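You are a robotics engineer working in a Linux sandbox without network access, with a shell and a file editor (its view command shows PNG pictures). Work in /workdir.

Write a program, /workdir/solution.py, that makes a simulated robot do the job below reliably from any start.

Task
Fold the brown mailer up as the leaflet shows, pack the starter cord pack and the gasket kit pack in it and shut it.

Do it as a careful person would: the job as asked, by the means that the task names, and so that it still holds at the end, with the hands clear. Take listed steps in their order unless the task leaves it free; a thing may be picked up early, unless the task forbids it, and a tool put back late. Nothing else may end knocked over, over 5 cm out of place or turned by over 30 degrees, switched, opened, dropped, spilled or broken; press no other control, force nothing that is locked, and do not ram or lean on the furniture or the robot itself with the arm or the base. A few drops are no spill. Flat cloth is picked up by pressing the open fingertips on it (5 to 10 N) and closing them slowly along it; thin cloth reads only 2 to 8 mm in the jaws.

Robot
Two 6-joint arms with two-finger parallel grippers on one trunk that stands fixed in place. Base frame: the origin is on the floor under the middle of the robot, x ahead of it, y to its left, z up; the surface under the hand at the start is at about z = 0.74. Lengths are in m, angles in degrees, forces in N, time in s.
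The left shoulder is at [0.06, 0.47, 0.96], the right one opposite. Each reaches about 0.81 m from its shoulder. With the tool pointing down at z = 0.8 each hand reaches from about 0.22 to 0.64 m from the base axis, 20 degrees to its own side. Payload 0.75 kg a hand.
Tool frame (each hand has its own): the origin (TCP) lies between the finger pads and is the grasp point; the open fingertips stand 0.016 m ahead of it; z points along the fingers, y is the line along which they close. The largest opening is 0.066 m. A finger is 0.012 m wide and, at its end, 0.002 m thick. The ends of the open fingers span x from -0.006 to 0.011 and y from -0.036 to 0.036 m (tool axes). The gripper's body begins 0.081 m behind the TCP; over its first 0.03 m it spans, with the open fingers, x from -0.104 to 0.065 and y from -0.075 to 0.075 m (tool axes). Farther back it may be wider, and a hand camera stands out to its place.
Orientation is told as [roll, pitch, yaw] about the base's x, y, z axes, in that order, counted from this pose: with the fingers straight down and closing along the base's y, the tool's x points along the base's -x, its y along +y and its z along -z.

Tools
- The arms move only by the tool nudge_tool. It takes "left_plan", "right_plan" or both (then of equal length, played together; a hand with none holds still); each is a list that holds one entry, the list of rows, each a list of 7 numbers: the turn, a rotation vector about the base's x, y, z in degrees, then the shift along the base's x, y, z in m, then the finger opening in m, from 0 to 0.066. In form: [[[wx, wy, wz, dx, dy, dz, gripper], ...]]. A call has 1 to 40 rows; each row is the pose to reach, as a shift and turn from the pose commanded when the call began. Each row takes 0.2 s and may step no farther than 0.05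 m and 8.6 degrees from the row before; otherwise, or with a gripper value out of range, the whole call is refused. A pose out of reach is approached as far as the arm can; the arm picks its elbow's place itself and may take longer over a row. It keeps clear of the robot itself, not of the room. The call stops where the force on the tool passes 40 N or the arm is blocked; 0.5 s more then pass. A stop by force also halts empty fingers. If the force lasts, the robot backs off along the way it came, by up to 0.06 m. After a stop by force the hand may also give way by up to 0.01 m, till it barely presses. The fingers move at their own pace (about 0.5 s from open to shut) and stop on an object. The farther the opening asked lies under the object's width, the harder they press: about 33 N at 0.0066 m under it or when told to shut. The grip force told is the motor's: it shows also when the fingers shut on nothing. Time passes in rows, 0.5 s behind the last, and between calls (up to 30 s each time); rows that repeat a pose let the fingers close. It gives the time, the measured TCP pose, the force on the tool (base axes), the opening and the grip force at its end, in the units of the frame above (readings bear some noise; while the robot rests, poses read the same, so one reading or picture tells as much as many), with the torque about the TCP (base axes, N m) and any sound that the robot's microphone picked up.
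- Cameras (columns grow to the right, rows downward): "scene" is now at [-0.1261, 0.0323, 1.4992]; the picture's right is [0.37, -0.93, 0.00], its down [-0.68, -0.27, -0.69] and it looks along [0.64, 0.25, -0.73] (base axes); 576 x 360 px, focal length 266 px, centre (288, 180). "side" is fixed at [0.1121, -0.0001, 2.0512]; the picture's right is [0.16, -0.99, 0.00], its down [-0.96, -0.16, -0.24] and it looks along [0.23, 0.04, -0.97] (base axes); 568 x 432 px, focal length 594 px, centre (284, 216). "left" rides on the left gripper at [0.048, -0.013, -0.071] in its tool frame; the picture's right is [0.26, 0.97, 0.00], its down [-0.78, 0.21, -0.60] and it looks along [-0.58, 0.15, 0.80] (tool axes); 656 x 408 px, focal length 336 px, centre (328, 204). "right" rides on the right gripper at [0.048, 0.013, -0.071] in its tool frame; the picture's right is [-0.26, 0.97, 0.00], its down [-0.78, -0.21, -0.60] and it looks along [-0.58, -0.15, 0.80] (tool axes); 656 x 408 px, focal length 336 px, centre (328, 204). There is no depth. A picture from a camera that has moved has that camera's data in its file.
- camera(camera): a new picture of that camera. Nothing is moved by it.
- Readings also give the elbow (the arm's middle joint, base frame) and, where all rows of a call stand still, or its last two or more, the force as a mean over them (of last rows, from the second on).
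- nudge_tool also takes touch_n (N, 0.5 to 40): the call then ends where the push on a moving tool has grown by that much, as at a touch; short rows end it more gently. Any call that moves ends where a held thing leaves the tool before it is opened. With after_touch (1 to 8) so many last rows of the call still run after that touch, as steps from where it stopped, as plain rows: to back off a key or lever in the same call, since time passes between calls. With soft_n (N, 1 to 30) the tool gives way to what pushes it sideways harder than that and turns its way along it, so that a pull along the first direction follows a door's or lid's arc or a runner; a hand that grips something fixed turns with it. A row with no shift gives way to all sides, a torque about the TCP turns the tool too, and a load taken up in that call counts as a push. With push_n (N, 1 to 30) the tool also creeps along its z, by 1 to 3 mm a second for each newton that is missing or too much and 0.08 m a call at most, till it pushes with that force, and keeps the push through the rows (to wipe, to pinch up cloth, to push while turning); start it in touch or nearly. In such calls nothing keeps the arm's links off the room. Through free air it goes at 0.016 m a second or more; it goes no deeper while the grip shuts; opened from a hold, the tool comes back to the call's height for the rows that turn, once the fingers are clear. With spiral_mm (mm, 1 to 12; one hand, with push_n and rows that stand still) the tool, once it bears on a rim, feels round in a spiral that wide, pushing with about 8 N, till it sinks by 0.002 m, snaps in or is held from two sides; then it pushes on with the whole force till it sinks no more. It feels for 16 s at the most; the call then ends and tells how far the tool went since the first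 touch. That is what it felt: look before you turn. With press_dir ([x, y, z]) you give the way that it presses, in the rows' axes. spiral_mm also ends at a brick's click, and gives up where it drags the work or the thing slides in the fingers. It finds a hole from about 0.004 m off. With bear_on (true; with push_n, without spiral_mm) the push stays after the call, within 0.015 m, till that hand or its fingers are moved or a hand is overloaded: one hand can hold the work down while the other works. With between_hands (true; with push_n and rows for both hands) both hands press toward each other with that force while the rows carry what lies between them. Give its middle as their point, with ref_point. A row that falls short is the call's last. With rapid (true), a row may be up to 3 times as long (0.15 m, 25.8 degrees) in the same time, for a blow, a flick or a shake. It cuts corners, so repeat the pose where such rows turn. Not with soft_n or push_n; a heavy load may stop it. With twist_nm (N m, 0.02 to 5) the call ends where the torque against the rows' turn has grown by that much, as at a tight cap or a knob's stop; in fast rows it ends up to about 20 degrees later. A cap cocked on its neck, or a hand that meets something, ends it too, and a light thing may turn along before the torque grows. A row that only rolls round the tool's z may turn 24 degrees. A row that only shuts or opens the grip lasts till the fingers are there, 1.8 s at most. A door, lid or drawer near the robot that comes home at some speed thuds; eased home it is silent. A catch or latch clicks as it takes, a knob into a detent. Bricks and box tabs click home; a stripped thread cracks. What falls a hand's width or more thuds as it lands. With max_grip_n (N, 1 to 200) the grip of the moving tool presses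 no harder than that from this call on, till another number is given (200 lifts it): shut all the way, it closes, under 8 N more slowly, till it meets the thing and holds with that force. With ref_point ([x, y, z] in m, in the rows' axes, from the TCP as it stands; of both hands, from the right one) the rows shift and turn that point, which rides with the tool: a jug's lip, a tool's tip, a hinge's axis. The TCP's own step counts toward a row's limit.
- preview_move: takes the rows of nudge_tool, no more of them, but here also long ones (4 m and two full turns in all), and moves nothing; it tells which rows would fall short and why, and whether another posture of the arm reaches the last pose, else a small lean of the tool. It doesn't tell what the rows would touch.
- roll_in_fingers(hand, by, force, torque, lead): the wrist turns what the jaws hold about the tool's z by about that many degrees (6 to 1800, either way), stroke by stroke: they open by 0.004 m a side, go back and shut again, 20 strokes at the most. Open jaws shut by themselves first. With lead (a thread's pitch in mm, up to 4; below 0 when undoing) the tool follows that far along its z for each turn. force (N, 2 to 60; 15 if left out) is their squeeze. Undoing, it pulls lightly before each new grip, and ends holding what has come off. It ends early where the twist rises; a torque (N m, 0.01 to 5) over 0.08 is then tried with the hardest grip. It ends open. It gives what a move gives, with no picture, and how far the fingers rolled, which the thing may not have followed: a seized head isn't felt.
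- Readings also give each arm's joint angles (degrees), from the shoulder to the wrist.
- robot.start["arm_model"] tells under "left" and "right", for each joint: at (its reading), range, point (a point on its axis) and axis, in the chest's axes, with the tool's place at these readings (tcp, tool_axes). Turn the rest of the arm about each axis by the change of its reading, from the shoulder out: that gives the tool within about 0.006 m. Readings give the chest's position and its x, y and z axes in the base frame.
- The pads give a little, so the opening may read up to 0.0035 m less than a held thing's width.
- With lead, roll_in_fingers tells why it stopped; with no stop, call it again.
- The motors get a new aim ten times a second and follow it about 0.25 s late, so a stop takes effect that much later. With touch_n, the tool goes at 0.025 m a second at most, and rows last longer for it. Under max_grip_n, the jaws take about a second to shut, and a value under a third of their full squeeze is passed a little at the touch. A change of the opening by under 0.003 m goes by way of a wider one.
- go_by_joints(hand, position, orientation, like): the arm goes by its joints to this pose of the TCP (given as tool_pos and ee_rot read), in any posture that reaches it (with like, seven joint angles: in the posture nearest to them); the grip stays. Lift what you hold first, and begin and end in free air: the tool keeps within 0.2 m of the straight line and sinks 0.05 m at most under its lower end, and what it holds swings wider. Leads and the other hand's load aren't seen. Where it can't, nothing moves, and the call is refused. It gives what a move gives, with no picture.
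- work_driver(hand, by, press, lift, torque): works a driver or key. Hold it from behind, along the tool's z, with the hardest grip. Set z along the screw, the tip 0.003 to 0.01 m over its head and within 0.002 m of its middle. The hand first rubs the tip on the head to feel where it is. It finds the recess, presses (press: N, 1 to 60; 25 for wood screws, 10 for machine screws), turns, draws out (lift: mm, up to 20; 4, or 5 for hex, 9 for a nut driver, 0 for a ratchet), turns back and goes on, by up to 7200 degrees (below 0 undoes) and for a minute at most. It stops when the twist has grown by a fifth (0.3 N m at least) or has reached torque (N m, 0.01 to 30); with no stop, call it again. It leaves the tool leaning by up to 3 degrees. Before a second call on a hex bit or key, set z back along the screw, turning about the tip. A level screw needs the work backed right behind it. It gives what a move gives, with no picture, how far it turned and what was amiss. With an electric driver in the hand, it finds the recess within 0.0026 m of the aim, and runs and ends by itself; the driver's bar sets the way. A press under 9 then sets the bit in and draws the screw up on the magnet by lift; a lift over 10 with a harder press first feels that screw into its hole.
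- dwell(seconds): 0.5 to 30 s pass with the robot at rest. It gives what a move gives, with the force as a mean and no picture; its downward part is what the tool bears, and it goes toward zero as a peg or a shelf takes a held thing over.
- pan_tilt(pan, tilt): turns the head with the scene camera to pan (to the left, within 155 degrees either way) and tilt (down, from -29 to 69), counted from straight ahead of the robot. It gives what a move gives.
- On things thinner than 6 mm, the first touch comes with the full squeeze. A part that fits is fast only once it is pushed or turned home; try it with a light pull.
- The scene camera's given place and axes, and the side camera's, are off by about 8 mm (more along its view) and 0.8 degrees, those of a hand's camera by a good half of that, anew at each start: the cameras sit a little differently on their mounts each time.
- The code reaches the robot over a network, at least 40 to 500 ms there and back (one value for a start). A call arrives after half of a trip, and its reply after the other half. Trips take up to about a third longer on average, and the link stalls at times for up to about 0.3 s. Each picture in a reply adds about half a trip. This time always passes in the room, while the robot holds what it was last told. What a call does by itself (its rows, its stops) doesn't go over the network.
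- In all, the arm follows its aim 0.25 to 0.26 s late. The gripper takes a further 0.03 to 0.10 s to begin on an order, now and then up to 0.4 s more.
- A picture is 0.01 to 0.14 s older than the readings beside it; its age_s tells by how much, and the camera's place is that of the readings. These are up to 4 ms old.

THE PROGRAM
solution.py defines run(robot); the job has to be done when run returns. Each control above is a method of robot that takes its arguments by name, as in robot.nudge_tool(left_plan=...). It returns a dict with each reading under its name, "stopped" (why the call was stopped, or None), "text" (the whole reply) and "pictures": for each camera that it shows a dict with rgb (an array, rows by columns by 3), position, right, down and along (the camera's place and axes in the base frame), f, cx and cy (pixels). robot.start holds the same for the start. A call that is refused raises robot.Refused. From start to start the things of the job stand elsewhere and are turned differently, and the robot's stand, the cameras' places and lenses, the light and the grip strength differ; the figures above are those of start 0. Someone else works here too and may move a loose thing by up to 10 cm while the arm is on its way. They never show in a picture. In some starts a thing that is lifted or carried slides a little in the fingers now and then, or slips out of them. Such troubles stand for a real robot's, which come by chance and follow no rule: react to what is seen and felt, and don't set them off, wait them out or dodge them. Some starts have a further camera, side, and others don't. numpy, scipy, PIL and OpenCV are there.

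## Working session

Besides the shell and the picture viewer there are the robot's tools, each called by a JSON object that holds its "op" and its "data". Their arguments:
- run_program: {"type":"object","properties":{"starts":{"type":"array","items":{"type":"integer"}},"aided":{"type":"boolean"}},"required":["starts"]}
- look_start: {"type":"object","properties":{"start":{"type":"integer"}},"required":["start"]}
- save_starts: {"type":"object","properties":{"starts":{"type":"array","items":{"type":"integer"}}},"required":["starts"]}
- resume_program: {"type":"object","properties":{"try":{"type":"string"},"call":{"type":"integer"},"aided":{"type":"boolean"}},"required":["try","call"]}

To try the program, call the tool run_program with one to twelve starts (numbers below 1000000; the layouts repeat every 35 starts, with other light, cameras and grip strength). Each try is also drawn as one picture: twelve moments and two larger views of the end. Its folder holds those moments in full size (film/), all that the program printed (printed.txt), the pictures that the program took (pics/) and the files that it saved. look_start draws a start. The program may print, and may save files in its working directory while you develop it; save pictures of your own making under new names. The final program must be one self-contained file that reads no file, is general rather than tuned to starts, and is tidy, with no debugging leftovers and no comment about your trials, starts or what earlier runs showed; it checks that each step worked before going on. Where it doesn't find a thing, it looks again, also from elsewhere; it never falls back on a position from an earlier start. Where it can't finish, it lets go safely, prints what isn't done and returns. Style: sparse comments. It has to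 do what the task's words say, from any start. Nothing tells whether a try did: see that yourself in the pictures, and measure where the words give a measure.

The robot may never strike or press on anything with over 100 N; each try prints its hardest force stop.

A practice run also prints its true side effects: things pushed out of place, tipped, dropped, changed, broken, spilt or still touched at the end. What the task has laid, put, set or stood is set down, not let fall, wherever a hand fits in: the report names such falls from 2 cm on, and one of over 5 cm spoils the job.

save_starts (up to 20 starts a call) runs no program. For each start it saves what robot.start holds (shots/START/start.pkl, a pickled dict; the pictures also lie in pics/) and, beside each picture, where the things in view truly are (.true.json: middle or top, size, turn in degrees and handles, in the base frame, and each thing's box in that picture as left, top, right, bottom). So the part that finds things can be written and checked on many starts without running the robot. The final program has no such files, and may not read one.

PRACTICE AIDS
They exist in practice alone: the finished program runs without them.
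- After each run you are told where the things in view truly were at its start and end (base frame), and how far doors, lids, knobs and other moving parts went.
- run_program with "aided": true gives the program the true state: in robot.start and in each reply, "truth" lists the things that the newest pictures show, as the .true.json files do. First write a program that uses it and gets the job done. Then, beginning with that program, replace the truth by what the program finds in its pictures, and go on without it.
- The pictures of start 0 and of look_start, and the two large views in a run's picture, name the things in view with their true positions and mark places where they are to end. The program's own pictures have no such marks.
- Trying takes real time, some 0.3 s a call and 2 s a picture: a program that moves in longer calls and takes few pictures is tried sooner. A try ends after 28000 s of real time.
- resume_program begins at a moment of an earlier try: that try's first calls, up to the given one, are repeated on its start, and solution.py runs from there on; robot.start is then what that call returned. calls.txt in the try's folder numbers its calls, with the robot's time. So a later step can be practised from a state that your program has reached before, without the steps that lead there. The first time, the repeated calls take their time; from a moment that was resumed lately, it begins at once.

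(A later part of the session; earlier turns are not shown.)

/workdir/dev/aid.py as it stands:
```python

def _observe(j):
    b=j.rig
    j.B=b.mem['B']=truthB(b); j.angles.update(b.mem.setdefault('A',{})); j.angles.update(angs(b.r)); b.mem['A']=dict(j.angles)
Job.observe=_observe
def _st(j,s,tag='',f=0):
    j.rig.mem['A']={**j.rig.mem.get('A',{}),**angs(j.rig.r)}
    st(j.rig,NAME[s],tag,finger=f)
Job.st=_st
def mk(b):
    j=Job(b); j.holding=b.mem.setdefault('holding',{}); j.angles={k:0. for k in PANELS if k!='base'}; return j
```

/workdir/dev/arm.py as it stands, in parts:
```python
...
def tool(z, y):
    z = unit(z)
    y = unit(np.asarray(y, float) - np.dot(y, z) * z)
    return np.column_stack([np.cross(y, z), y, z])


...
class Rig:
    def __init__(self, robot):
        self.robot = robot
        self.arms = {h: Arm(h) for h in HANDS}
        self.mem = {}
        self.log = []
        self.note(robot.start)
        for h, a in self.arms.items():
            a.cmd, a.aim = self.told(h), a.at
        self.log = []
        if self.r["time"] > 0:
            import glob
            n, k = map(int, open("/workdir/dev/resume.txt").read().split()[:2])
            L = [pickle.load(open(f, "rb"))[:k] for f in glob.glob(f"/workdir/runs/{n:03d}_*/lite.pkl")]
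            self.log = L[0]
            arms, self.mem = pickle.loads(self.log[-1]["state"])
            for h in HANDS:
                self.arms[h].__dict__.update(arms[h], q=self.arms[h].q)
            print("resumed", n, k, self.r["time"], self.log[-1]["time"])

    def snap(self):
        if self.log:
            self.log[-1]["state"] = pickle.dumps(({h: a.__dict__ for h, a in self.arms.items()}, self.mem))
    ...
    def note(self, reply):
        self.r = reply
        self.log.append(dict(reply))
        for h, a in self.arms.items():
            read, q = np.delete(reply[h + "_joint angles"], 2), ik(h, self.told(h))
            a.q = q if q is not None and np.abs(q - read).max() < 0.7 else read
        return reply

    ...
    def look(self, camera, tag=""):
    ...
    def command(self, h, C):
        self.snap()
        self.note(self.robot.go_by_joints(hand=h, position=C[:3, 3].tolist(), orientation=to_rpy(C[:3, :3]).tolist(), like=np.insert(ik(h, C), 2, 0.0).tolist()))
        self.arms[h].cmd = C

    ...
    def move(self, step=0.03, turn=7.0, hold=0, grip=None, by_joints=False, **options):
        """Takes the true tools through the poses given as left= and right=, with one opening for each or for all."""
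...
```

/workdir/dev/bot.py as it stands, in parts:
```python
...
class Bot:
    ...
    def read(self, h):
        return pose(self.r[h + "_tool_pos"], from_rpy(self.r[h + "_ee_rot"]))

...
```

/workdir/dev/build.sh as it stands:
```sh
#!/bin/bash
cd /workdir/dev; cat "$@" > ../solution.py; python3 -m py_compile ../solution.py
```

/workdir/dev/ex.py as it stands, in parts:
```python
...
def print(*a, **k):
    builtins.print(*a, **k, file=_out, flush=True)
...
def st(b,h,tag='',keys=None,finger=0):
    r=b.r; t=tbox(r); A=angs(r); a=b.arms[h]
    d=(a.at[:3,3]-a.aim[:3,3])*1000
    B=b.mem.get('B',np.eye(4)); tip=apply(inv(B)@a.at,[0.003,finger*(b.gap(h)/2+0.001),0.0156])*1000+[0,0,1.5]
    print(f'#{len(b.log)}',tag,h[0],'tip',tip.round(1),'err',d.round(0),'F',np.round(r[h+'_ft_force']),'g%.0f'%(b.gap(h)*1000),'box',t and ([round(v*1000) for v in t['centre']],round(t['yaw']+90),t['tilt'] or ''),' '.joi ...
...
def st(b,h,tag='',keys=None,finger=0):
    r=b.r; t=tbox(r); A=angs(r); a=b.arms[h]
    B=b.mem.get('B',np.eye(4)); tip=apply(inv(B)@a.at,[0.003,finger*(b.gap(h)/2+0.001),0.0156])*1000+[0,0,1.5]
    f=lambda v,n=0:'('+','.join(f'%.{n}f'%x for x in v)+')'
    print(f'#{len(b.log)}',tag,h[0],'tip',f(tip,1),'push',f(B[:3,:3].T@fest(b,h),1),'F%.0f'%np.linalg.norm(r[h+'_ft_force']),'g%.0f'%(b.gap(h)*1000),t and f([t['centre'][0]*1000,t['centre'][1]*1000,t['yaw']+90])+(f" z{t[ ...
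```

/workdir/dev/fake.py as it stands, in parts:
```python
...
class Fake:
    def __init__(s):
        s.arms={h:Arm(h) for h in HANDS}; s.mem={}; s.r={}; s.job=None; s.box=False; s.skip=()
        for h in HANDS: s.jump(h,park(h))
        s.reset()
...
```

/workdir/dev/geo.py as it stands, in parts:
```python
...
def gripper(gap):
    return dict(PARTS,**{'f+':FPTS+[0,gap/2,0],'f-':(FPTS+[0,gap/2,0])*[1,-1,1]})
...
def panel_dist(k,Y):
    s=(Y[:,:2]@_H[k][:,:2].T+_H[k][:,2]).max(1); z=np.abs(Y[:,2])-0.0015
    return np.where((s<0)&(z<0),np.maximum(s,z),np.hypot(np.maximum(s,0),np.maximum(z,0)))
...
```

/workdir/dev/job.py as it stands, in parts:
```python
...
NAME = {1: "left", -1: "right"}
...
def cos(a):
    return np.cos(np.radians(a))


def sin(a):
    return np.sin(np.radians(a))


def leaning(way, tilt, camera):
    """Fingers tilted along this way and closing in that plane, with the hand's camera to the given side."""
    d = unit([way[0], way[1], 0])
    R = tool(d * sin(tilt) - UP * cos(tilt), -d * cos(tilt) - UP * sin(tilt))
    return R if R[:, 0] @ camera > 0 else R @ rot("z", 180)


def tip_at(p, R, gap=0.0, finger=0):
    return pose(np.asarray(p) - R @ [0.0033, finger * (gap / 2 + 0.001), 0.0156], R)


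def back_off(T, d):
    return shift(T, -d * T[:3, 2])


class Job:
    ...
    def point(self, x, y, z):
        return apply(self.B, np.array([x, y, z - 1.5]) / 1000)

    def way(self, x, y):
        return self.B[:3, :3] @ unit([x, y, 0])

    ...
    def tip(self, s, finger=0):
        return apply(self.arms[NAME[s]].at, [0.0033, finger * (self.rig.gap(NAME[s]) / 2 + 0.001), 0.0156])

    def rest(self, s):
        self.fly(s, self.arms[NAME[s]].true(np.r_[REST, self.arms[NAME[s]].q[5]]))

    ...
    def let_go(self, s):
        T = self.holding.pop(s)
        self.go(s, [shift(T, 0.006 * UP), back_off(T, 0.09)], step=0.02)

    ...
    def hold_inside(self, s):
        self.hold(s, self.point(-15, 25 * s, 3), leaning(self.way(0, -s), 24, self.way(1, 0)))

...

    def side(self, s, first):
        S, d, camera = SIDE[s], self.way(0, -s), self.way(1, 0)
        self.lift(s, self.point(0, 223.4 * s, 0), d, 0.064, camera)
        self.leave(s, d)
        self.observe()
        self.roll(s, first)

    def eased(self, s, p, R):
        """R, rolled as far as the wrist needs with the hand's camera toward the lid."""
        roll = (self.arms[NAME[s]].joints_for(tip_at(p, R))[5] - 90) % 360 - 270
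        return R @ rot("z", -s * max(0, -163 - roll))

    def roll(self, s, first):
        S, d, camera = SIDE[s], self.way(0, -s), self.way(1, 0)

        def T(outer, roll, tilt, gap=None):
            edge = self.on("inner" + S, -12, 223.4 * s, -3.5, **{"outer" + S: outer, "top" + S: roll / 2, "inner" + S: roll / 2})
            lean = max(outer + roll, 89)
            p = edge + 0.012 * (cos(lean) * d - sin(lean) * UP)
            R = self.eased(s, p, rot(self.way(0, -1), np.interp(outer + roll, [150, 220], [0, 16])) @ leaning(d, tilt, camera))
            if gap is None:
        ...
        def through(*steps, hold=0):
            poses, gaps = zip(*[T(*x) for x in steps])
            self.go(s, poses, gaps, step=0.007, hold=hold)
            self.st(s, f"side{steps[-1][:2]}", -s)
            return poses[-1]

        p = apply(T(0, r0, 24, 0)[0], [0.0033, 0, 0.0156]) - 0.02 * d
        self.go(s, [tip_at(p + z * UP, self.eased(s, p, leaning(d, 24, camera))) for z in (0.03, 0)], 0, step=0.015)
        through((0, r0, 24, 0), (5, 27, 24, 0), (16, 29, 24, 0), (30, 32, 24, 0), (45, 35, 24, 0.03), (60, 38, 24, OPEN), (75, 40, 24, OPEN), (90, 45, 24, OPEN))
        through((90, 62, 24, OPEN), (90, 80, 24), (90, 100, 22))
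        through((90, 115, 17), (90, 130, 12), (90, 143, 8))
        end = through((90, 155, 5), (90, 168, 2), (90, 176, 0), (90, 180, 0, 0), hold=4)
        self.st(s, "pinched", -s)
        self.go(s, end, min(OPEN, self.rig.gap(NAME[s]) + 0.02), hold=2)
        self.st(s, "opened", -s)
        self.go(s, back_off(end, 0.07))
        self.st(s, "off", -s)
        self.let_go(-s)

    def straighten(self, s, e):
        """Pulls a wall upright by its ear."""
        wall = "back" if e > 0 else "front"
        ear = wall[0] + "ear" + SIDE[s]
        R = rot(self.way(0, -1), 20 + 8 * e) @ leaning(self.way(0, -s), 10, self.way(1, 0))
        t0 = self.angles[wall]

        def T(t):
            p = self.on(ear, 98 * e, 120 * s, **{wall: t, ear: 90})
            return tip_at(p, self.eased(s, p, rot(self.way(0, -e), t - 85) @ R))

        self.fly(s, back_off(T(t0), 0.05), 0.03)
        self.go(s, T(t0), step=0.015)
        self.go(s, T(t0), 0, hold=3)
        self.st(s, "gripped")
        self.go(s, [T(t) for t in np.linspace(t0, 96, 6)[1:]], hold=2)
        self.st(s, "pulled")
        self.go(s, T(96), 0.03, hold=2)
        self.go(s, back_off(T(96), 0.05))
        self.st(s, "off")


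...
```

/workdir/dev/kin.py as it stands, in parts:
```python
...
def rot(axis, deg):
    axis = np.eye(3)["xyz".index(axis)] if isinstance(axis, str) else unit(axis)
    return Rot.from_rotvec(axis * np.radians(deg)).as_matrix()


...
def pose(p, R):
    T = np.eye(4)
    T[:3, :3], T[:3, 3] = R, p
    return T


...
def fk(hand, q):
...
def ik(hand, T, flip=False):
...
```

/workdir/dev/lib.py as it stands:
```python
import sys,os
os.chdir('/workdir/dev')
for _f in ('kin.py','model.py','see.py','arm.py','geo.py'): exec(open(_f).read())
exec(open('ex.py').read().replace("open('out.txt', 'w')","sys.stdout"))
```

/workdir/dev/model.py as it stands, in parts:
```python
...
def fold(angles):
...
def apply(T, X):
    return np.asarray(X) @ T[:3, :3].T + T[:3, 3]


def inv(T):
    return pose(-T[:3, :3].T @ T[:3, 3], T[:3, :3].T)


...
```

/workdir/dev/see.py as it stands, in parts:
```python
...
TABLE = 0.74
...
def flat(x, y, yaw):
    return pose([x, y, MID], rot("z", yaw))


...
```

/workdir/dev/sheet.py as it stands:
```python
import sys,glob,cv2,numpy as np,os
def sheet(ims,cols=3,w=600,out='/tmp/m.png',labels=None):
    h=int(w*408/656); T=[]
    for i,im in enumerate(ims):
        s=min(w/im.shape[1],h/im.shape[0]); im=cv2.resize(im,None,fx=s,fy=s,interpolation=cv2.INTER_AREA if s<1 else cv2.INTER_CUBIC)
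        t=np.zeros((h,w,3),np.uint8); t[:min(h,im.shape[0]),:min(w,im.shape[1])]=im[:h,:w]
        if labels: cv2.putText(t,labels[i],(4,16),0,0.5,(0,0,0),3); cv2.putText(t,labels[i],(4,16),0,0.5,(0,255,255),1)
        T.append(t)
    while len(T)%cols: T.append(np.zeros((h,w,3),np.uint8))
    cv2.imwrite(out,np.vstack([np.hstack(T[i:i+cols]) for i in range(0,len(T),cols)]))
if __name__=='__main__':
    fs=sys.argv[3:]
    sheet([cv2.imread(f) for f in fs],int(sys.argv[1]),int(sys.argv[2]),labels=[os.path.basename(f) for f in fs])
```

```bash
cd /workdir/dev
python3 - <<'E'
s=open('job.py').read()
old=s[s.index("        end = through((90, 155, 5)"):s.index("    def straighten")]
new='''        self.pinch(s)
        self.let_go(-s)

    def pinch(self, s):
        """Squeezes the double wall, rocking it so that the tabs ride over the base, and pushes them into their slots."""
        h, d = NAME[s], self.way(0, -s)

        def T(tilt, z, gap):
            p = self.point(-10, 94.5 * s, z)
            R = self.eased(s, p, rot(self.way(0, -1), 16) @ leaning(d, tilt, self.way(1, 0)))
            return tip_at(p, R, gap, -np.sign(R[:, 1] @ d))

        self.rig.clicks = 0
        self.rig.move(**{h: [T(3, 18, 0.032), T(-3, 9, 0.026)]}, grip={h: [0.032, 0.026]}, step=0.005, hold=2)
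        self.st(s, "down", -s)
        for _ in range(3):
            z = (self.tip(s, -s)[2] - TABLE) * 1000
            self.rig.move(**{h: [T(-3, z, 0.022), T(0, z, 0.016), T(4, z, 0.01), T(0, z, 0.01)]}, grip={h: 0}, step=0.003, turn=1.5, hold=1)
            self.st(s, "squeezed", -s)
            self.rig.move(**{h: T(0, z - 13, 0.01)}, step=0.004, hold=5)
            self.st(s, "pushed", -s)
            if self.rig.clicks >= 2:
                break
        self.go(s, T(0, z, 0.01), 0.035, hold=3)
        self.go(s, back_off(T(0, z, 0.01), 0.08))
        self.st(s, "off", -s)

'''
s=s.replace(old,new).replace("def side(self, s, first):","def side(self, s):").replace("self.roll(s, first)","self.roll(s)").replace("def roll(self, s, first):","def roll(self, s):")
open('job.py','w').write(s)
a=open('arm.py').read()
a=a.replace("        self.r = reply\n","        self.r = reply\n        self.clicks += reply[\"text\"].partition(\"heard:\")[2].count(\"click\")\n")
a=a.replace("        self.mem = {}\n","        self.mem = {}\n        self.clicks = 0\n")
open('arm.py','w').write(a)
E
sed -i 's/s.mem={}; s.r={}/s.mem={}; s.clicks=2; s.r={}/' fake.py
cat > e26.py <<'E'
def go(b,robot):
    j=mk(b); j.observe(); j.ceiling=.11
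    j.rest(-1); j.hold_inside(1); j.observe()
    j.side(-1); j.rest(1); j.rest(-1); b.look('side'); b.look('scene'); j.observe(); j.st(1,'end')
E
echo "54 134" > resume.txt; ./build.sh kin.py model.py see.py arm.py ex.py job.py aid.py e26.py
```

```text
(no output)
```

{"op": "resume_program", "data": {"try": "054_start4", "call": 134, "aided": true}}

```text
start 4: the program ran to its end; ended at 579 s after 27 calls; force stops 0; side effects: none; picture: runs/055_start4/film.png
truly, at the start (base frame, m): brown mailer middle [0.304, -0.021, 0.741], turned -88.0 degrees; starter cord pack middle [0.364, 0.355, 0.749], turned -8.0 degrees; brown mailer inside top [0.308, -0.021, 0.743], turned -88.0 degrees; gasket kit pack middle [0.498, -0.245, 0.749], turned 27.0 degrees; brown mailer left back ear middle [0.386, 0.097, 0.741], turned to 0.0 degrees (shut 90.0, open 0.0); brown mailer left inner wall middle [0.296, 0.173, 0.741], turned to 0.0 degrees (shut 90.0, open 0.0); brown mailer left wall top middle [0.297, 0.139, 0.741], turned to 0.0 degrees (shut 90.0, open 0.0); brown mailer left outer wall middle [0.299, 0.104, 0.741], turned to -0.0 degrees (shut 90.0, open 0.0); brown mailer left lid wing middle [0.474, 0.091, 0.741], turned to 0.0 degrees (shut 90.0, open 0.0); brown mailer right outer wall middle [0.309, -0.146, 0.741], turned to -0.0 degrees (shut 90.0, open 0.0); brown mailer right front ear middle [0.222, -0.14, 0.741], turned to -0.0 degrees (shut 90.0, open 0.0); brown mailer left front ear middle [0.213, 0.09, 0.741], turned to -0.0 degrees (shut 90.0, open 0.0); brown mailer front wall middle [0.217, -0.025, 0.741], turned to 0.0 degrees (shut 90.0, open 0.0); brown mailer back wall middle [0.392, -0.017, 0.741], turned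 to -0.0 degrees (shut 90.0, open 0.0); brown mailer right wall top middle [0.311, -0.181, 0.741], turned to 0.0 degrees (shut 90.0, open 0.0); brown mailer right back ear middle [0.396, -0.132, 0.741], turned to 0.0 degrees (shut 90.0, open 0.0)
truly, at the end (base frame, m): brown mailer middle [0.382, 0.006, 0.741], turned -90.0 degrees; starter cord pack middle [0.364, 0.355, 0.749], turned -8.0 degrees; brown mailer inside top [0.386, 0.006, 0.743], turned -90.0 degrees; gasket kit pack middle [0.498, -0.245, 0.749], turned 27.0 degrees; brown mailer left lid wing middle [0.447, 0.112, 0.859], turned to 0.1 degrees (shut 90.0, open 0.0); brown mailer right lid wing middle [0.447, -0.099, 0.86], turned to 0.9 degrees (shut 90.0, open 0.0); brown mailer left wall top middle [0.382, 0.097, 0.805], turned to 80.1 degrees (shut 90.0, open 0.0); brown mailer right wall top middle [0.382, -0.084, 0.805], turned to 79.1 degrees (shut 90.0, open 0.0); brown mailer left outer wall middle [0.382, 0.1, 0.773], turned to 89.6 degrees (shut 90.0, open 0.0); brown mailer left front ear middle [0.349, 0.097, 0.773], turned to 89.5 degrees (shut 90.0, open 0.0); brown mailer left inner wall middle [0.382, 0.093, 0.775], turned to 99.1 degrees (shut 90.0, open 0.0); brown mailer right outer wall middle [0.382, -0.087, 0.773], turned to 89.6 degrees (shut 90.0, open 0.0); brown mailer left back ear middle [0.416, 0.097, 0.773], turned to 89.5 degrees (shut 90.0, open 0.0); brown mailer tuck flap middle [0.453, 0.006, 0.942], turned to -0.0 degrees (shut 90.0, open 0.0); brown mailer right front ear middle [0.349, -0.084, 0.773], turned to 89.5 degrees (shut 90.0, open 0.0); brown mailer right inner wall middle [0.382, -0.08, 0.775], turned to 100.1 degrees (shut 90.0, open 0.0)
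truly, parts that move: brown mailer left back ear turns from 90 (shut) to 0 (open) degrees: 0 at the start, 0 to 89.5 on the way, 89.5 at the end; brown mailer left inner wall turns from 90 (shut) to 0 (open) degrees: 0 at the start, 0 to 111.3 on the way, 99.1 at the end; brown mailer left wall top turns from 90 (shut) to 0 (open) degrees: 0 at the start, 0 to 97.1 on the way, 80.1 at the end; brown mailer left outer wall turns from 90 (shut) to 0 (open) degrees: -0 at the start, -0 to 90 on the way, 89.6 at the end; brown mailer left lid wing turns from 90 (shut) to 0 (open) degrees: 0 at the start, 0 to 0.1 on the way, 0.1 at the end; brown mailer right outer wall turns from 90 (shut) to 0 (open) degrees: -0 at the start, -0 to 90.4 on the way, 89.6 at the end; brown mailer right front ear turns from 90 (shut) to 0 (open) degrees: -0 at the start, -0 to 90 on the way, 89.5 at the end; brown mailer left front ear turns from 90 (shut) to 0 (open) degrees: -0 at the start, -0 to 89.6 on the way, 89.5 at the end
```

```bash
cat $(ls -d /workdir/runs/* | tail -1)/out.txt; cd /workdir/dev;  python3 sheet.py 2 700 $(ls -d /workdir/runs/* | tail -1)/pics/*.png
```

```text
resumed 54 134 513.2 513.2
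#141 pushed r tip (-1.3,-222.5,0.0) push (0.2,5.4,-3.8) F20 g66 (383,4,0) back=86 fearL=90 fearR=88 front=87 innerL=99 outerL=90 topL=80 wingR=1 
#142 lifted r tip (-2.0,-197.9,49.1) push (-0.1,3.0,-2.3) F7 g66 (383,5,0) back=86 fearL=90 fearR=88 front=87 innerL=99 innerR=21 outerL=90 outerR=6 topL=80 topR=25 wingR=1 
#145 side(90, 45) r tip (-11.6,-123.2,79.4) push (0.1,1.6,-0.4) F12 g66 (383,5,0) back=86 fearL=90 fearR=90 front=87 innerL=99 innerR=15 outerL=90 outerR=90 topL=80 topR=24 wingR=1 
#146 side(90, 100) r tip (-8.6,-95.7,44.2) push (1.5,2.4,-3.8) F6 g58 (383,5,0) back=86 fearL=90 fearR=89 front=87 innerL=99 innerR=20 outerL=90 outerR=89 topL=80 topR=73 wingR=1 
#147 side(90, 143) r tip (-10.6,-94.3,27.1) push (0.7,0.4,-2.3) F8 g39 (383,5,0) back=86 fearL=90 fearR=90 front=87 innerL=99 innerR=39 outerL=90 outerR=90 topL=80 topR=98 wingR=1 
#148 down r tip (-9.9,-93.9,16.5) push (3.0,3.1,-9.2) F30 g26 (383,6,1) back=86 fearL=90 fearR=89 front=87 innerL=99 innerR=64 outerL=90 outerR=89 topL=80 topR=97 wingR=1 
#149 squeezed r tip (-11.0,-92.5,16.2) push (0.0,-0.8,0.7) F12 g8 (382,6,0) back=86 fearL=90 fearR=90 front=87 innerL=99 innerR=109 outerL=90 outerR=90 topL=80 topR=71 wingR=1 
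#150 pushed r tip (-10.4,-91.9,15.6) push (5.8,5.4,-15.6) F25 g8 (382,7,0) back=86 fearL=90 fearR=90 front=87 innerL=99 innerR=108 outerL=90 outerR=90 topL=80 topR=72 wingR=1 
#151 squeezed r tip (-10.9,-92.4,15.6) push (0.1,-0.6,0.4) F10 g8 (382,6,0) back=86 fearL=90 fearR=90 front=87 innerL=99 innerR=105 outerL=90 outerR=90 topL=80 topR=75 wingR=1 
#152 pushed r tip (-10.3,-91.5,15.0) push (5.6,5.2,-15.5) F32 g8 (382,7,0) back=86 fearL=90 fearR=90 front=87 innerL=99 innerR=104 outerL=90 outerR=90 topL=80 topR=76 wingR=1 
#153 squeezed r tip (-11.1,-92.3,15.2) push (0.4,-0.5,-0.1) F12 g8 (382,6,0) back=86 fearL=90 fearR=90 front=87 innerL=99 innerR=101 outerL=90 outerR=90 topL=80 topR=79 wingR=1 
#154 pushed r tip (-9.8,-91.4,14.4) push (5.2,5.0,-15.2) F34 g8 (382,7,0) back=86 fearL=90 fearR=90 front=87 innerL=99 innerR=101 outerL=90 outerR=90 topL=80 topR=79 wingR=1 
#156 off r tip (-33.6,-104.9,89.7) push (-0.6,-2.2,3.0) F13 g35 (382,7,0) back=86 fearL=90 fearR=90 front=87 innerL=99 innerR=100 outerL=90 outerR=90 topL=80 topR=79 wingR=1 
#161 end l tip (-21.6,221.8,215.9) push (4.0,-0.9,-2.0) F11 g0 (382,6,0) fearL=90 fearR=90 innerL=99 innerR=100 outerL=90 outerR=90 topL=80 topR=79 wingR=1 
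```

View /tmp/m.png

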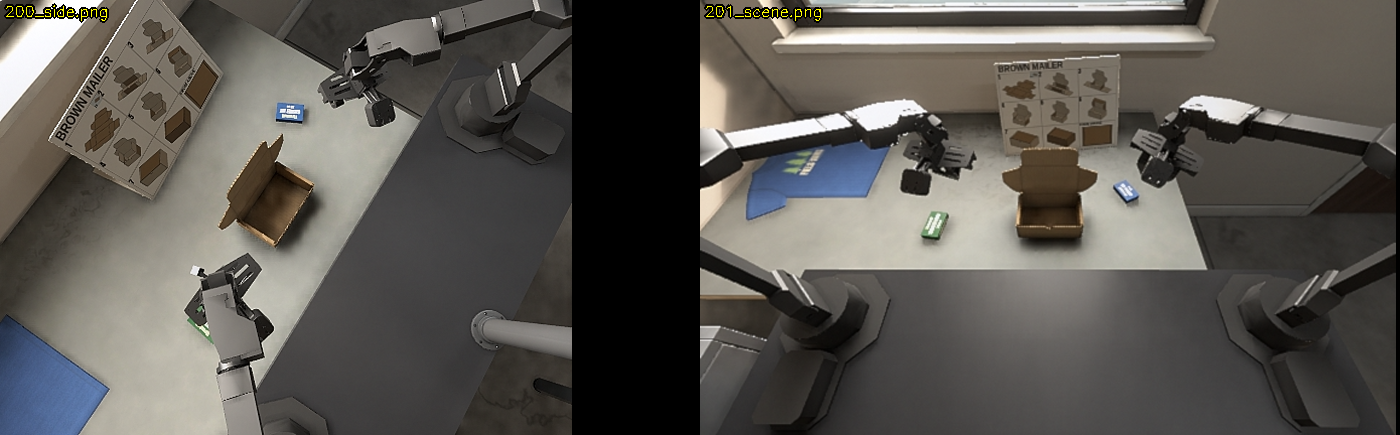

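```bash
cd /workdir/dev; cat > e25.py <<'E'
def go(b,robot):
    j=mk(b); j.observe(); s=-1; h=NAME[s]; arm=j.arms[h]; d=j.way(0,-s)
    def T(tilt, z, gap):
        p = j.point(-10, 94.5 * s, z)
        R = j.eased(s, p, rot(j.way(0, -1), 16) @ leaning(d, tilt, j.way(1, 0)))
        return tip_at(p, R, gap, -np.sign(R[:, 1] @ d))
    z=(j.tip(s,-s)[2]-TABLE)*1000; print(b.r[h+'_grasp_force'])
    b.move(right=T(0,z,.01),grip={h:0},hold=5,max_grip_n=8); j.st(s,'light',-s); print(b.r[h+'_grasp_force'])
    for k in range(3):
        b.move(right=T(0,z-12,.01),step=.004,hold=5); j.st(s,'push',-s); print(b.r[h+'_grasp_force'])
        if b.clicks: break
        b.move(right=[T(-3,z,.01),T(3,z,.01),T(0,z,.01)],step=.004,turn=1.5,hold=1); j.st(s,'rock',-s)
    j.go(s,T(0,z,.01),.035,hold=3,max_grip_n=200); j.go(s,back_off(T(0,z,.01),.08)); j.let_go(1); j.rest(1); j.rest(-1); b.look('side'); j.observe(); j.st(1,'end')
E
echo "55 149" > resume.txt; ./build.sh kin.py model.py see.py arm.py ex.py job.py aid.py e25.py
```

```text
(no output)
```

{"op": "resume_program", "data": {"try": "055_start4", "call": 149, "aided": true}}

```text
start 4: the program ran to its end; ended at 581 s after 13 calls; force stops 0; side effects: none; picture: runs/056_start4/film.png
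truly, at the start (base frame, m): brown mailer middle [0.304, -0.021, 0.741], turned -88.0 degrees; starter cord pack middle [0.364, 0.355, 0.749], turned -8.0 degrees; brown mailer inside top [0.308, -0.021, 0.743], turned -88.0 degrees; gasket kit pack middle [0.498, -0.245, 0.749], turned 27.0 degrees; brown mailer left back ear middle [0.386, 0.097, 0.741], turned to 0.0 degrees (shut 90.0, open 0.0); brown mailer left inner wall middle [0.296, 0.173, 0.741], turned to 0.0 degrees (shut 90.0, open 0.0); brown mailer left wall top middle [0.297, 0.139, 0.741], turned to 0.0 degrees (shut 90.0, open 0.0); brown mailer left outer wall middle [0.299, 0.104, 0.741], turned to -0.0 degrees (shut 90.0, open 0.0); brown mailer left lid wing middle [0.474, 0.091, 0.741], turned to 0.0 degrees (shut 90.0, open 0.0); brown mailer right outer wall middle [0.309, -0.146, 0.741], turned to -0.0 degrees (shut 90.0, open 0.0); brown mailer right front ear middle [0.222, -0.14, 0.741], turned to -0.0 degrees (shut 90.0, open 0.0); brown mailer left front ear middle [0.213, 0.09, 0.741], turned to -0.0 degrees (shut 90.0, open 0.0); brown mailer front wall middle [0.217, -0.025, 0.741], turned to 0.0 degrees (shut 90.0, open 0.0); brown mailer back wall middle [0.392, -0.017, 0.741], turned to -0.0 degrees (shut 90.0, open 0.0); brown mailer right wall top middle [0.311, -0.181, 0.741], turned to 0.0 degrees (shut 90.0, open 0.0); brown mailer right back ear middle [0.396, -0.132, 0.741], turned to 0.0 degrees (shut 90.0, open 0.0)
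truly, at the end (base frame, m): brown mailer middle [0.384, 0.0, 0.741], turned -91.0 degrees; starter cord pack middle [0.364, 0.355, 0.749], turned -8.0 degrees; brown mailer inside top [0.388, 0.0, 0.743], turned -91.0 degrees; gasket kit pack middle [0.498, -0.245, 0.749], turned 27.0 degrees; brown mailer left lid wing middle [0.45, 0.105, 0.859], turned to 0.1 degrees (shut 90.0, open 0.0); brown mailer right lid wing middle [0.448, -0.106, 0.86], turned to 0.9 degrees (shut 90.0, open 0.0); brown mailer right wall top middle [0.383, -0.09, 0.805], turned to 77.1 degrees (shut 90.0, open 0.0); brown mailer left wall top middle [0.385, 0.091, 0.805], turned to 80.1 degrees (shut 90.0, open 0.0); brown mailer tuck flap middle [0.455, 0.0, 0.942], turned to -0.0 degrees (shut 90.0, open 0.0); brown mailer right outer wall middle [0.383, -0.093, 0.773], turned to 89.7 degrees (shut 90.0, open 0.0); brown mailer right front ear middle [0.35, -0.09, 0.773], turned to 89.5 degrees (shut 90.0, open 0.0); brown mailer left outer wall middle [0.385, 0.094, 0.773], turned to 89.6 degrees (shut 90.0, open 0.0); brown mailer right inner wall middle [0.383, -0.086, 0.775], turned to 102.1 degrees (shut 90.0, open 0.0); brown mailer left inner wall middle [0.385, 0.087, 0.775], turned to 99.1 degrees (shut 90.0, open 0.0); brown mailer left front ear middle [0.352, 0.091, 0.773], turned to 89.5 degrees (shut 90.0, open 0.0); brown mailer right back ear middle [0.417, -0.09, 0.773], turned to 89.5 degrees (shut 90.0, open 0.0)
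truly, parts that move: brown mailer left back ear turns from 90 (shut) to 0 (open) degrees: 0 at the start, 0 to 0 on the way, 0 at the end; brown mailer left inner wall turns from 90 (shut) to 0 (open) degrees: 0 at the start, 0 to 99.1 on the way, 99.1 at the end; brown mailer left wall top turns from 90 (shut) to 0 (open) degrees: 0 at the start, 0 to 80.1 on the way, 80.1 at the end; brown mailer left outer wall turns from 90 (shut) to 0 (open) degrees: -0 at the start, -0 to 89.6 on the way, 89.6 at the end; brown mailer left lid wing turns from 90 (shut) to 0 (open) degrees: 0 at the start, 0 to 0.1 on the way, 0.1 at the end; brown mailer right outer wall turns from 90 (shut) to 0 (open) degrees: -0 at the start, -0 to 90.4 on the way, 89.7 at the end; brown mailer right front ear turns from 90 (shut) to 0 (open) degrees: -0 at the start, -0 to 90.2 on the way, 89.5 at the end; brown mailer left front ear turns from 90 (shut) to 0 (open) degrees: -0 at the start, -0 to 89.5 on the way, 89.5 at the end
```

```bash
cat $(ls -d /workdir/runs/* | tail -1)/out.txt | cut -c1-230
```

```text
resumed 55 149 553.5 554.3
23.3
#150 light r tip (-10.6,-93.9,25.6) push (0.4,0.4,-0.8) F7 g9 (381,1,-1) z745 t2 back=86 bearR=90 fearL=90 fearR=90 front=87 innerL=99 innerR=110 outerL=90 outerR=90 topL=80 topR=70 wingR=1 
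9.9
#151 push r tip (-7.2,-92.1,25.2) push (3.5,4.7,-13.9) F4 g9 (384,3,0) z745 t2 back=86 bearR=90 fearL=90 fearR=90 front=87 innerL=99 innerR=110 outerL=90 outerR=90 topL=80 topR=70 wingR=1 
10.1
#152 rock r tip (-10.9,-97.2,33.5) push (5.4,6.6,-13.1) F13 g10 (382,-3,-1) z749 t5 back=86 bearR=90 fearL=90 fearR=90 front=87 innerL=99 innerR=109 outerL=90 outerR=90 topL=80 topR=71 wingR=1 
#153 push r tip (-9.3,-93.9,26.2) push (5.9,6.8,-17.2) F8 g9 (383,2,-1) z747 t2 back=86 bearR=90 fearL=90 fearR=90 front=87 innerL=99 innerR=105 outerL=90 outerR=90 topL=80 topR=75 wingR=1 
6.4
#154 rock r tip (-10.6,-97.1,35.1) push (5.9,7.3,-15.1) F14 g10 (382,-3,-1) z750 t5 back=86 bearR=90 fearL=90 fearR=90 front=87 innerL=99 innerR=105 outerL=90 outerR=90 topL=80 topR=75 wingR=1 
#155 push r tip (-8.8,-94.1,25.6) push (5.4,6.6,-16.4) F8 g9 (383,1,0) z746 t2 back=86 bearR=90 fearL=90 fearR=90 front=87 innerL=99 innerR=103 outerL=90 outerR=90 topL=80 topR=77 wingR=1 
6.6
#156 rock r tip (-9.9,-96.8,35.0) push (5.3,6.7,-14.3) F14 g10 (383,-3,-1) z750 t5 back=86 bearR=90 fearL=90 fearR=90 front=87 innerL=99 innerR=103 outerL=90 outerR=90 topL=80 topR=77 wingR=1 
#162 end l tip (-9.5,215.3,244.5) push (-1.7,2.1,-23.1) F11 g0 (384,0,-1) bearR=90 fearL=90 fearR=90 innerL=99 innerR=102 outerL=90 outerR=90 topL=80 topR=77 wingR=1 
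```

```bash
cd /workdir/dev; python3 - <<'E'
a=open('arm.py').read()
a=a.replace('''self.log[-1]["time"])
''','''self.log[-1]["time"])
            for h, a in self.arms.items():
                self.command(h, a.cmd)
''',1)
open('arm.py','w').write(a)
E
echo "55 149" > resume.txt; ./build.sh kin.py model.py see.py arm.py ex.py job.py aid.py e25.py
```

```text
(no output)
```

{"op": "resume_program", "data": {"try": "055_start4", "call": 149, "aided": true}}

```text
start 4: the program ran to its end; ended at 569 s after 10 calls; force stops 0; side effects: none; picture: runs/057_start4/film.png
truly, at the start (base frame, m): brown mailer middle [0.304, -0.021, 0.741], turned -88.0 degrees; starter cord pack middle [0.364, 0.355, 0.749], turned -8.0 degrees; brown mailer inside top [0.308, -0.021, 0.743], turned -88.0 degrees; gasket kit pack middle [0.498, -0.245, 0.749], turned 27.0 degrees; brown mailer left back ear middle [0.386, 0.097, 0.741], turned to 0.0 degrees (shut 90.0, open 0.0); brown mailer left inner wall middle [0.296, 0.173, 0.741], turned to 0.0 degrees (shut 90.0, open 0.0); brown mailer left wall top middle [0.297, 0.139, 0.741], turned to 0.0 degrees (shut 90.0, open 0.0); brown mailer left outer wall middle [0.299, 0.104, 0.741], turned to -0.0 degrees (shut 90.0, open 0.0); brown mailer left lid wing middle [0.474, 0.091, 0.741], turned to 0.0 degrees (shut 90.0, open 0.0); brown mailer right outer wall middle [0.309, -0.146, 0.741], turned to -0.0 degrees (shut 90.0, open 0.0); brown mailer right front ear middle [0.222, -0.14, 0.741], turned to -0.0 degrees (shut 90.0, open 0.0); brown mailer left front ear middle [0.213, 0.09, 0.741], turned to -0.0 degrees (shut 90.0, open 0.0); brown mailer front wall middle [0.217, -0.025, 0.741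], turned to 0.0 degrees (shut 90.0, open 0.0); brown mailer back wall middle [0.392, -0.017, 0.741], turned to -0.0 degrees (shut 90.0, open 0.0); brown mailer right wall top middle [0.311, -0.181, 0.741], turned to 0.0 degrees (shut 90.0, open 0.0); brown mailer right back ear middle [0.396, -0.132, 0.741], turned to 0.0 degrees (shut 90.0, open 0.0)
truly, at the end (base frame, m): brown mailer middle [0.381, 0.004, 0.741], turned -91.0 degrees; starter cord pack middle [0.364, 0.355, 0.749], turned -8.0 degrees; brown mailer inside top [0.385, 0.004, 0.743], turned -91.0 degrees; gasket kit pack middle [0.498, -0.245, 0.749], turned 27.0 degrees; brown mailer left lid wing middle [0.447, 0.108, 0.859], turned to 0.1 degrees (shut 90.0, open 0.0); brown mailer right lid wing middle [0.444, -0.103, 0.86], turned to 0.9 degrees (shut 90.0, open 0.0); brown mailer left wall top middle [0.382, 0.094, 0.805], turned to 80.1 degrees (shut 90.0, open 0.0); brown mailer right wall top middle [0.379, -0.087, 0.805], turned to 80.0 degrees (shut 90.0, open 0.0); brown mailer left outer wall middle [0.382, 0.097, 0.773], turned to 89.6 degrees (shut 90.0, open 0.0); brown mailer right outer wall middle [0.379, -0.09, 0.773], turned to 89.6 degrees (shut 90.0, open 0.0); brown mailer left inner wall middle [0.382, 0.09, 0.775], turned to 99.1 degrees (shut 90.0, open 0.0); brown mailer right inner wall middle [0.379, -0.083, 0.775], turned to 99.2 degrees (shut 90.0, open 0.0); brown mailer left back ear middle [0.416, 0.093, 0.773], turned to 89.5 degrees (shut 90.0, open 0.0); brown mailer right back ear middle [0.413, -0.087, 0.773], turned to 89.5 degrees (shut 90.0, open 0.0); brown mailer tuck flap middle [0.451, 0.003, 0.942], turned to -0.0 degrees (shut 90.0, open 0.0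); brown mailer lid middle [0.446, 0.003, 0.859], turned to 0.2 degrees (shut 90.0, open 0.0)
truly, parts that move: brown mailer left back ear turns from 90 (shut) to 0 (open) degrees: 0 at the start, 0 to 89.5 on the way, 89.5 at the end; brown mailer left inner wall turns from 90 (shut) to 0 (open) degrees: 0 at the start, 0 to 99.1 on the way, 99.1 at the end; brown mailer left wall top turns from 90 (shut) to 0 (open) degrees: 0 at the start, 0 to 80.1 on the way, 80.1 at the end; brown mailer left outer wall turns from 90 (shut) to 0 (open) degrees: -0 at the start, -0 to 89.6 on the way, 89.6 at the end; brown mailer left lid wing turns from 90 (shut) to 0 (open) degrees: 0 at the start, 0 to 0.1 on the way, 0.1 at the end; brown mailer right outer wall turns from 90 (shut) to 0 (open) degrees: -0 at the start, -0 to 90.2 on the way, 89.6 at the end; brown mailer right front ear turns from 90 (shut) to 0 (open) degrees: -0 at the start, -0 to -0 on the way, -0 at the end; brown mailer left front ear turns from 90 (shut) to 0 (open) degrees: -0 at the start, -0 to -0 on the way, -0 at the end
```

```bash
cat $(ls -d /workdir/runs/* | tail -1)/out.txt | cut -c1-230; tail -5 $(ls -d /workdir/runs/* | tail -1)/calls.txt | cut -c1-200;  tail -25 /workdir/runs/055_start4/calls.txt | cut -c1-150 | head -14
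```

```text
resumed 55 149 553.5 554.3
22.4
#152 light r tip (-8.6,-93.9,18.3) push (-1.1,-0.3,0.5) F16 g9 (381,3,-1) back=86 front=87 innerL=99 innerR=108 outerR=90 topR=72 wingR=1 
9.9
#153 push r tip (-8.6,-93.4,13.6) push (2.5,3.3,-9.2) F13 g9 (381,3,-1) back=86 front=87 innerL=99 innerR=100 outerR=90 topR=80 wingR=1 ['heard: click, click']
8.4
#159 end l tip (-19.7,227.6,214.9) push (0.8,-2.3,-0.0) F10 g0 (381,4,-1) back=86 front=87 innerL=99 innerR=99 outerL=90 outerR=90 topL=80 topR=80 wingR=1 
155 562.9 s nudge_tool
156 565.1 s nudge_tool
157 566.9 s nudge_tool
158 568.7 s nudge_tool
159 569.0 s camera
137 518.8 s nudge_tool
138 521.4 s nudge_tool
139 523.1 s nudge_tool
140 524.5 s nudge_tool
141 527.1 s nudge_tool
142 532.1 s nudge_tool
143 533.7 s nudge_tool
144 536.0 s nudge_tool
145 543.5 s nudge_tool
146 546.6 s nudge_tool
147 549.0 s nudge_tool
148 551.1 s nudge_tool
149 554.3 s nudge_tool
150 556.9 s nudge_tool
```

```bash
cd /workdir/dev
cat > srch.py <<'E'
from fake import *
import itertools
_G=gripper(0); _FP=FPTS[::2]; _BODY=np.vstack([v[::2] for k,v in PARTS.items()])
SHUT=dict(front=87,back=86,fearL=90,fearR=90,bearL=90,bearR=90,outerL=90,outerR=90,topL=80,topR=80,innerL=99,innerR=99)
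def margin(h,T,gap,B,A,touch=(),panels=None,fin=0.008):
    q=ik(h,T)
    if q is None: return -1,'unreach',None
    sc={'q5':0.015+0.001*(q[4]-22),'q5+':0.015+0.001*(112-q[4]),'q4':0.015+0.0005*(160-abs(q[3])),'q6':0.015+0.0005*(160-abs(q[5])),'q3':0.015+0.0005*(q[2]-45),'q2':0.015+0.001*(62-q[1])}
    X=apply(T,_BODY); F=apply(T,np.vstack([_FP+[0,gap/2,0],(_FP+[0,gap/2,0])*[1,-1,1]]))
    _,e,w=fk(h,q); arm=e+np.linspace(0,1,12)[:,None]*(w-e)
    sc['table']=min(X[:,2].min()-TABLE,arm[:,2].min()-0.035-TABLE)
    pl=lambda X:np.hypot(np.maximum(X[:,0]-0.17,0),np.maximum(abs(X[:,2]-0.823)-0.012,0)).min()
    sc['plate']=min(pl(X),pl(arm)-0.035)
    for k,P in fold(A).items():
        if (panels and k not in panels) or 'ear' in k and A.get('outer'+k[-1],0)>80: continue
        M=inv(B@P); sc[k]=panel_dist(k,apply(M,X)).min()
        if k not in touch: sc['f/'+k]=panel_dist(k,apply(M,F)).min()+fin
    k=min(sc,key=sc.get); return sc[k],k,q
def best(cands,f,n=10):
    res=[]
    for c in cands:
        w=(1,'',None); qs=[]
        for m in f(*c):
            qs.append(m[2])
            if m[0]<w[0]: w=m
            if w[0]<-0.02: break
        if w[0]>=-0.02 and np.abs(np.diff(qs,axis=0)).max()<150: res.append((w[0],c,w[1],qs[0].round(),qs[-1].round()))
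    for r in sorted(res,key=lambda r:-r[0])[:n]: print(round(r[0]*1000),*r[1:])
E
cat > t36.py <<'E'
from srch import *
for bx in (.38,.34):
    print(bx); B=flat(bx,0,0)
    def f(gam,flip,l0,l1,top):
        for t in np.linspace(0,1,5):
            A=dict(SHUT,lid=l0+(l1-l0)*t,tuck=top*t)
            R=tool([-cos(gam),-sin(gam),0],[0,0,flip])
            T=B@fold(A)['tuck']@pose(np.array([266,52,0])/1000,R)
            yield margin('left',T,.003,B,A,('tuck',))
    best(itertools.product((15,30,45,60,75),(1,-1),(0,),(-15,0),(115,130)),f,12)
E
time python3 t36.py
```

```text
0.38
15 (60, 1, 0, -15, 115) wingL [32. 30. 88. 72. 53. 81.] [ 41.  38. 114. 159.  67. -86.]
10 (60, 1, 0, 0, 115) outerL [32. 30. 88. 72. 53. 81.] [  43.   42.  116.  161.   79. -101.]
9 (15, -1, 0, -15, 115) topL [ 42.  42.  48.  14.  83. -48.] [  63.   43.  104. -130.   74.   64.]
4 (60, 1, 0, -15, 130) wingL [32. 30. 88. 72. 53. 81.] [ 40.  45. 111. 158.  77. -99.]
4 (60, 1, 0, 0, 130) wingL [32. 30. 88. 72. 53. 81.] [  41.   48.  111.  157.   88. -114.]
4 (30, -1, 0, -15, 115) q5 [ 38.  34.  66.  28.  66. -59.] [  57.   40.  112. -152.   70.   74.]
0 (75, 1, 0, 0, 115) wingL [30. 33. 94. 94. 58. 60.] [ 36.  41. 112. 139.  74. -93.]
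0 (75, 1, 0, -15, 115) wingL [30. 33. 94. 94. 58. 60.] [ 34.  40. 108. 135.  68. -74.]
-1 (75, 1, 0, 0, 130) wingL [30. 33. 94. 94. 58. 60.] [  35.   45.  108.  137.   79. -107.]
-1 (75, 1, 0, -15, 130) wingL [30. 33. 94. 94. 58. 60.] [ 34.  44. 106. 136.  73. -90.]
-1 (15, -1, 0, -15, 130) outerL [ 42.  42.  48.  14.  83. -48.] [  61.   53.   98. -138.   90.   65.]
-1 (30, -1, 0, -15, 130) innerL [ 38.  34.  66.  28.  66. -59.] [  55.   50.  107. -158.   86.   70.]
0.34
13 (60, 1, 0, -15, 115) q4 [34. 24. 97. 76. 49. 77.] [ 45.  36. 121. 164.  70. -89.]
10 (60, 1, 0, 0, 115) outerL [34. 24. 97. 76. 49. 77.] [  48.   40.  122.  166.   83. -104.]
9 (15, -1, 0, -15, 115) topL [ 45.  34.  62.  14.  76. -47.] [  68.   42.  108. -126.   78.   64.]
7 (30, -1, 0, -15, 115) q5 [ 41.  28.  77.  29.  61. -59.] [  62.   38.  117. -147.   74.   74.]
4 (60, 1, 0, -15, 130) wingL [34. 24. 97. 76. 49. 77.] [  45.   42.  118.  163.   81. -103.]
4 (60, 1, 0, 0, 130) wingL [34. 24. 97. 76. 49. 77.] [  46.   47.  117.  162.   92. -117.]
0 (75, 1, 0, 0, 115) wingL [ 32.  28. 103.  99.  57.  55.] [ 40.  38. 119. 143.  77. -97.]
0 (75, 1, 0, -15, 115) wingL [ 32.  28. 103.  99.  57.  55.] [ 38.  37. 116. 140.  70. -78.]
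-1 (75, 1, 0, 0, 130) wingL [ 32.  28. 103.  99.  57.  55.] [  39.   42.  116.  141.   82. -112.]
-1 (75, 1, 0, -15, 130) wingL [ 32.  28. 103.  99.  57.  55.] [ 37.  41. 114. 140.  76. -94.]
-1 (15, -1, 0, -15, 130) outerL [ 45.  34.  62.  14.  76. -47.] [  66.   52.  103. -134.   93.   65.]
-1 (30, -1, 0, -15, 130) innerL [ 41.  28.  77.  29.  61. -59.] [  60.   48.  112. -153.   90.   70.]
real	0m9.450s
user	0m8.013s
sys	0m0.565s
```

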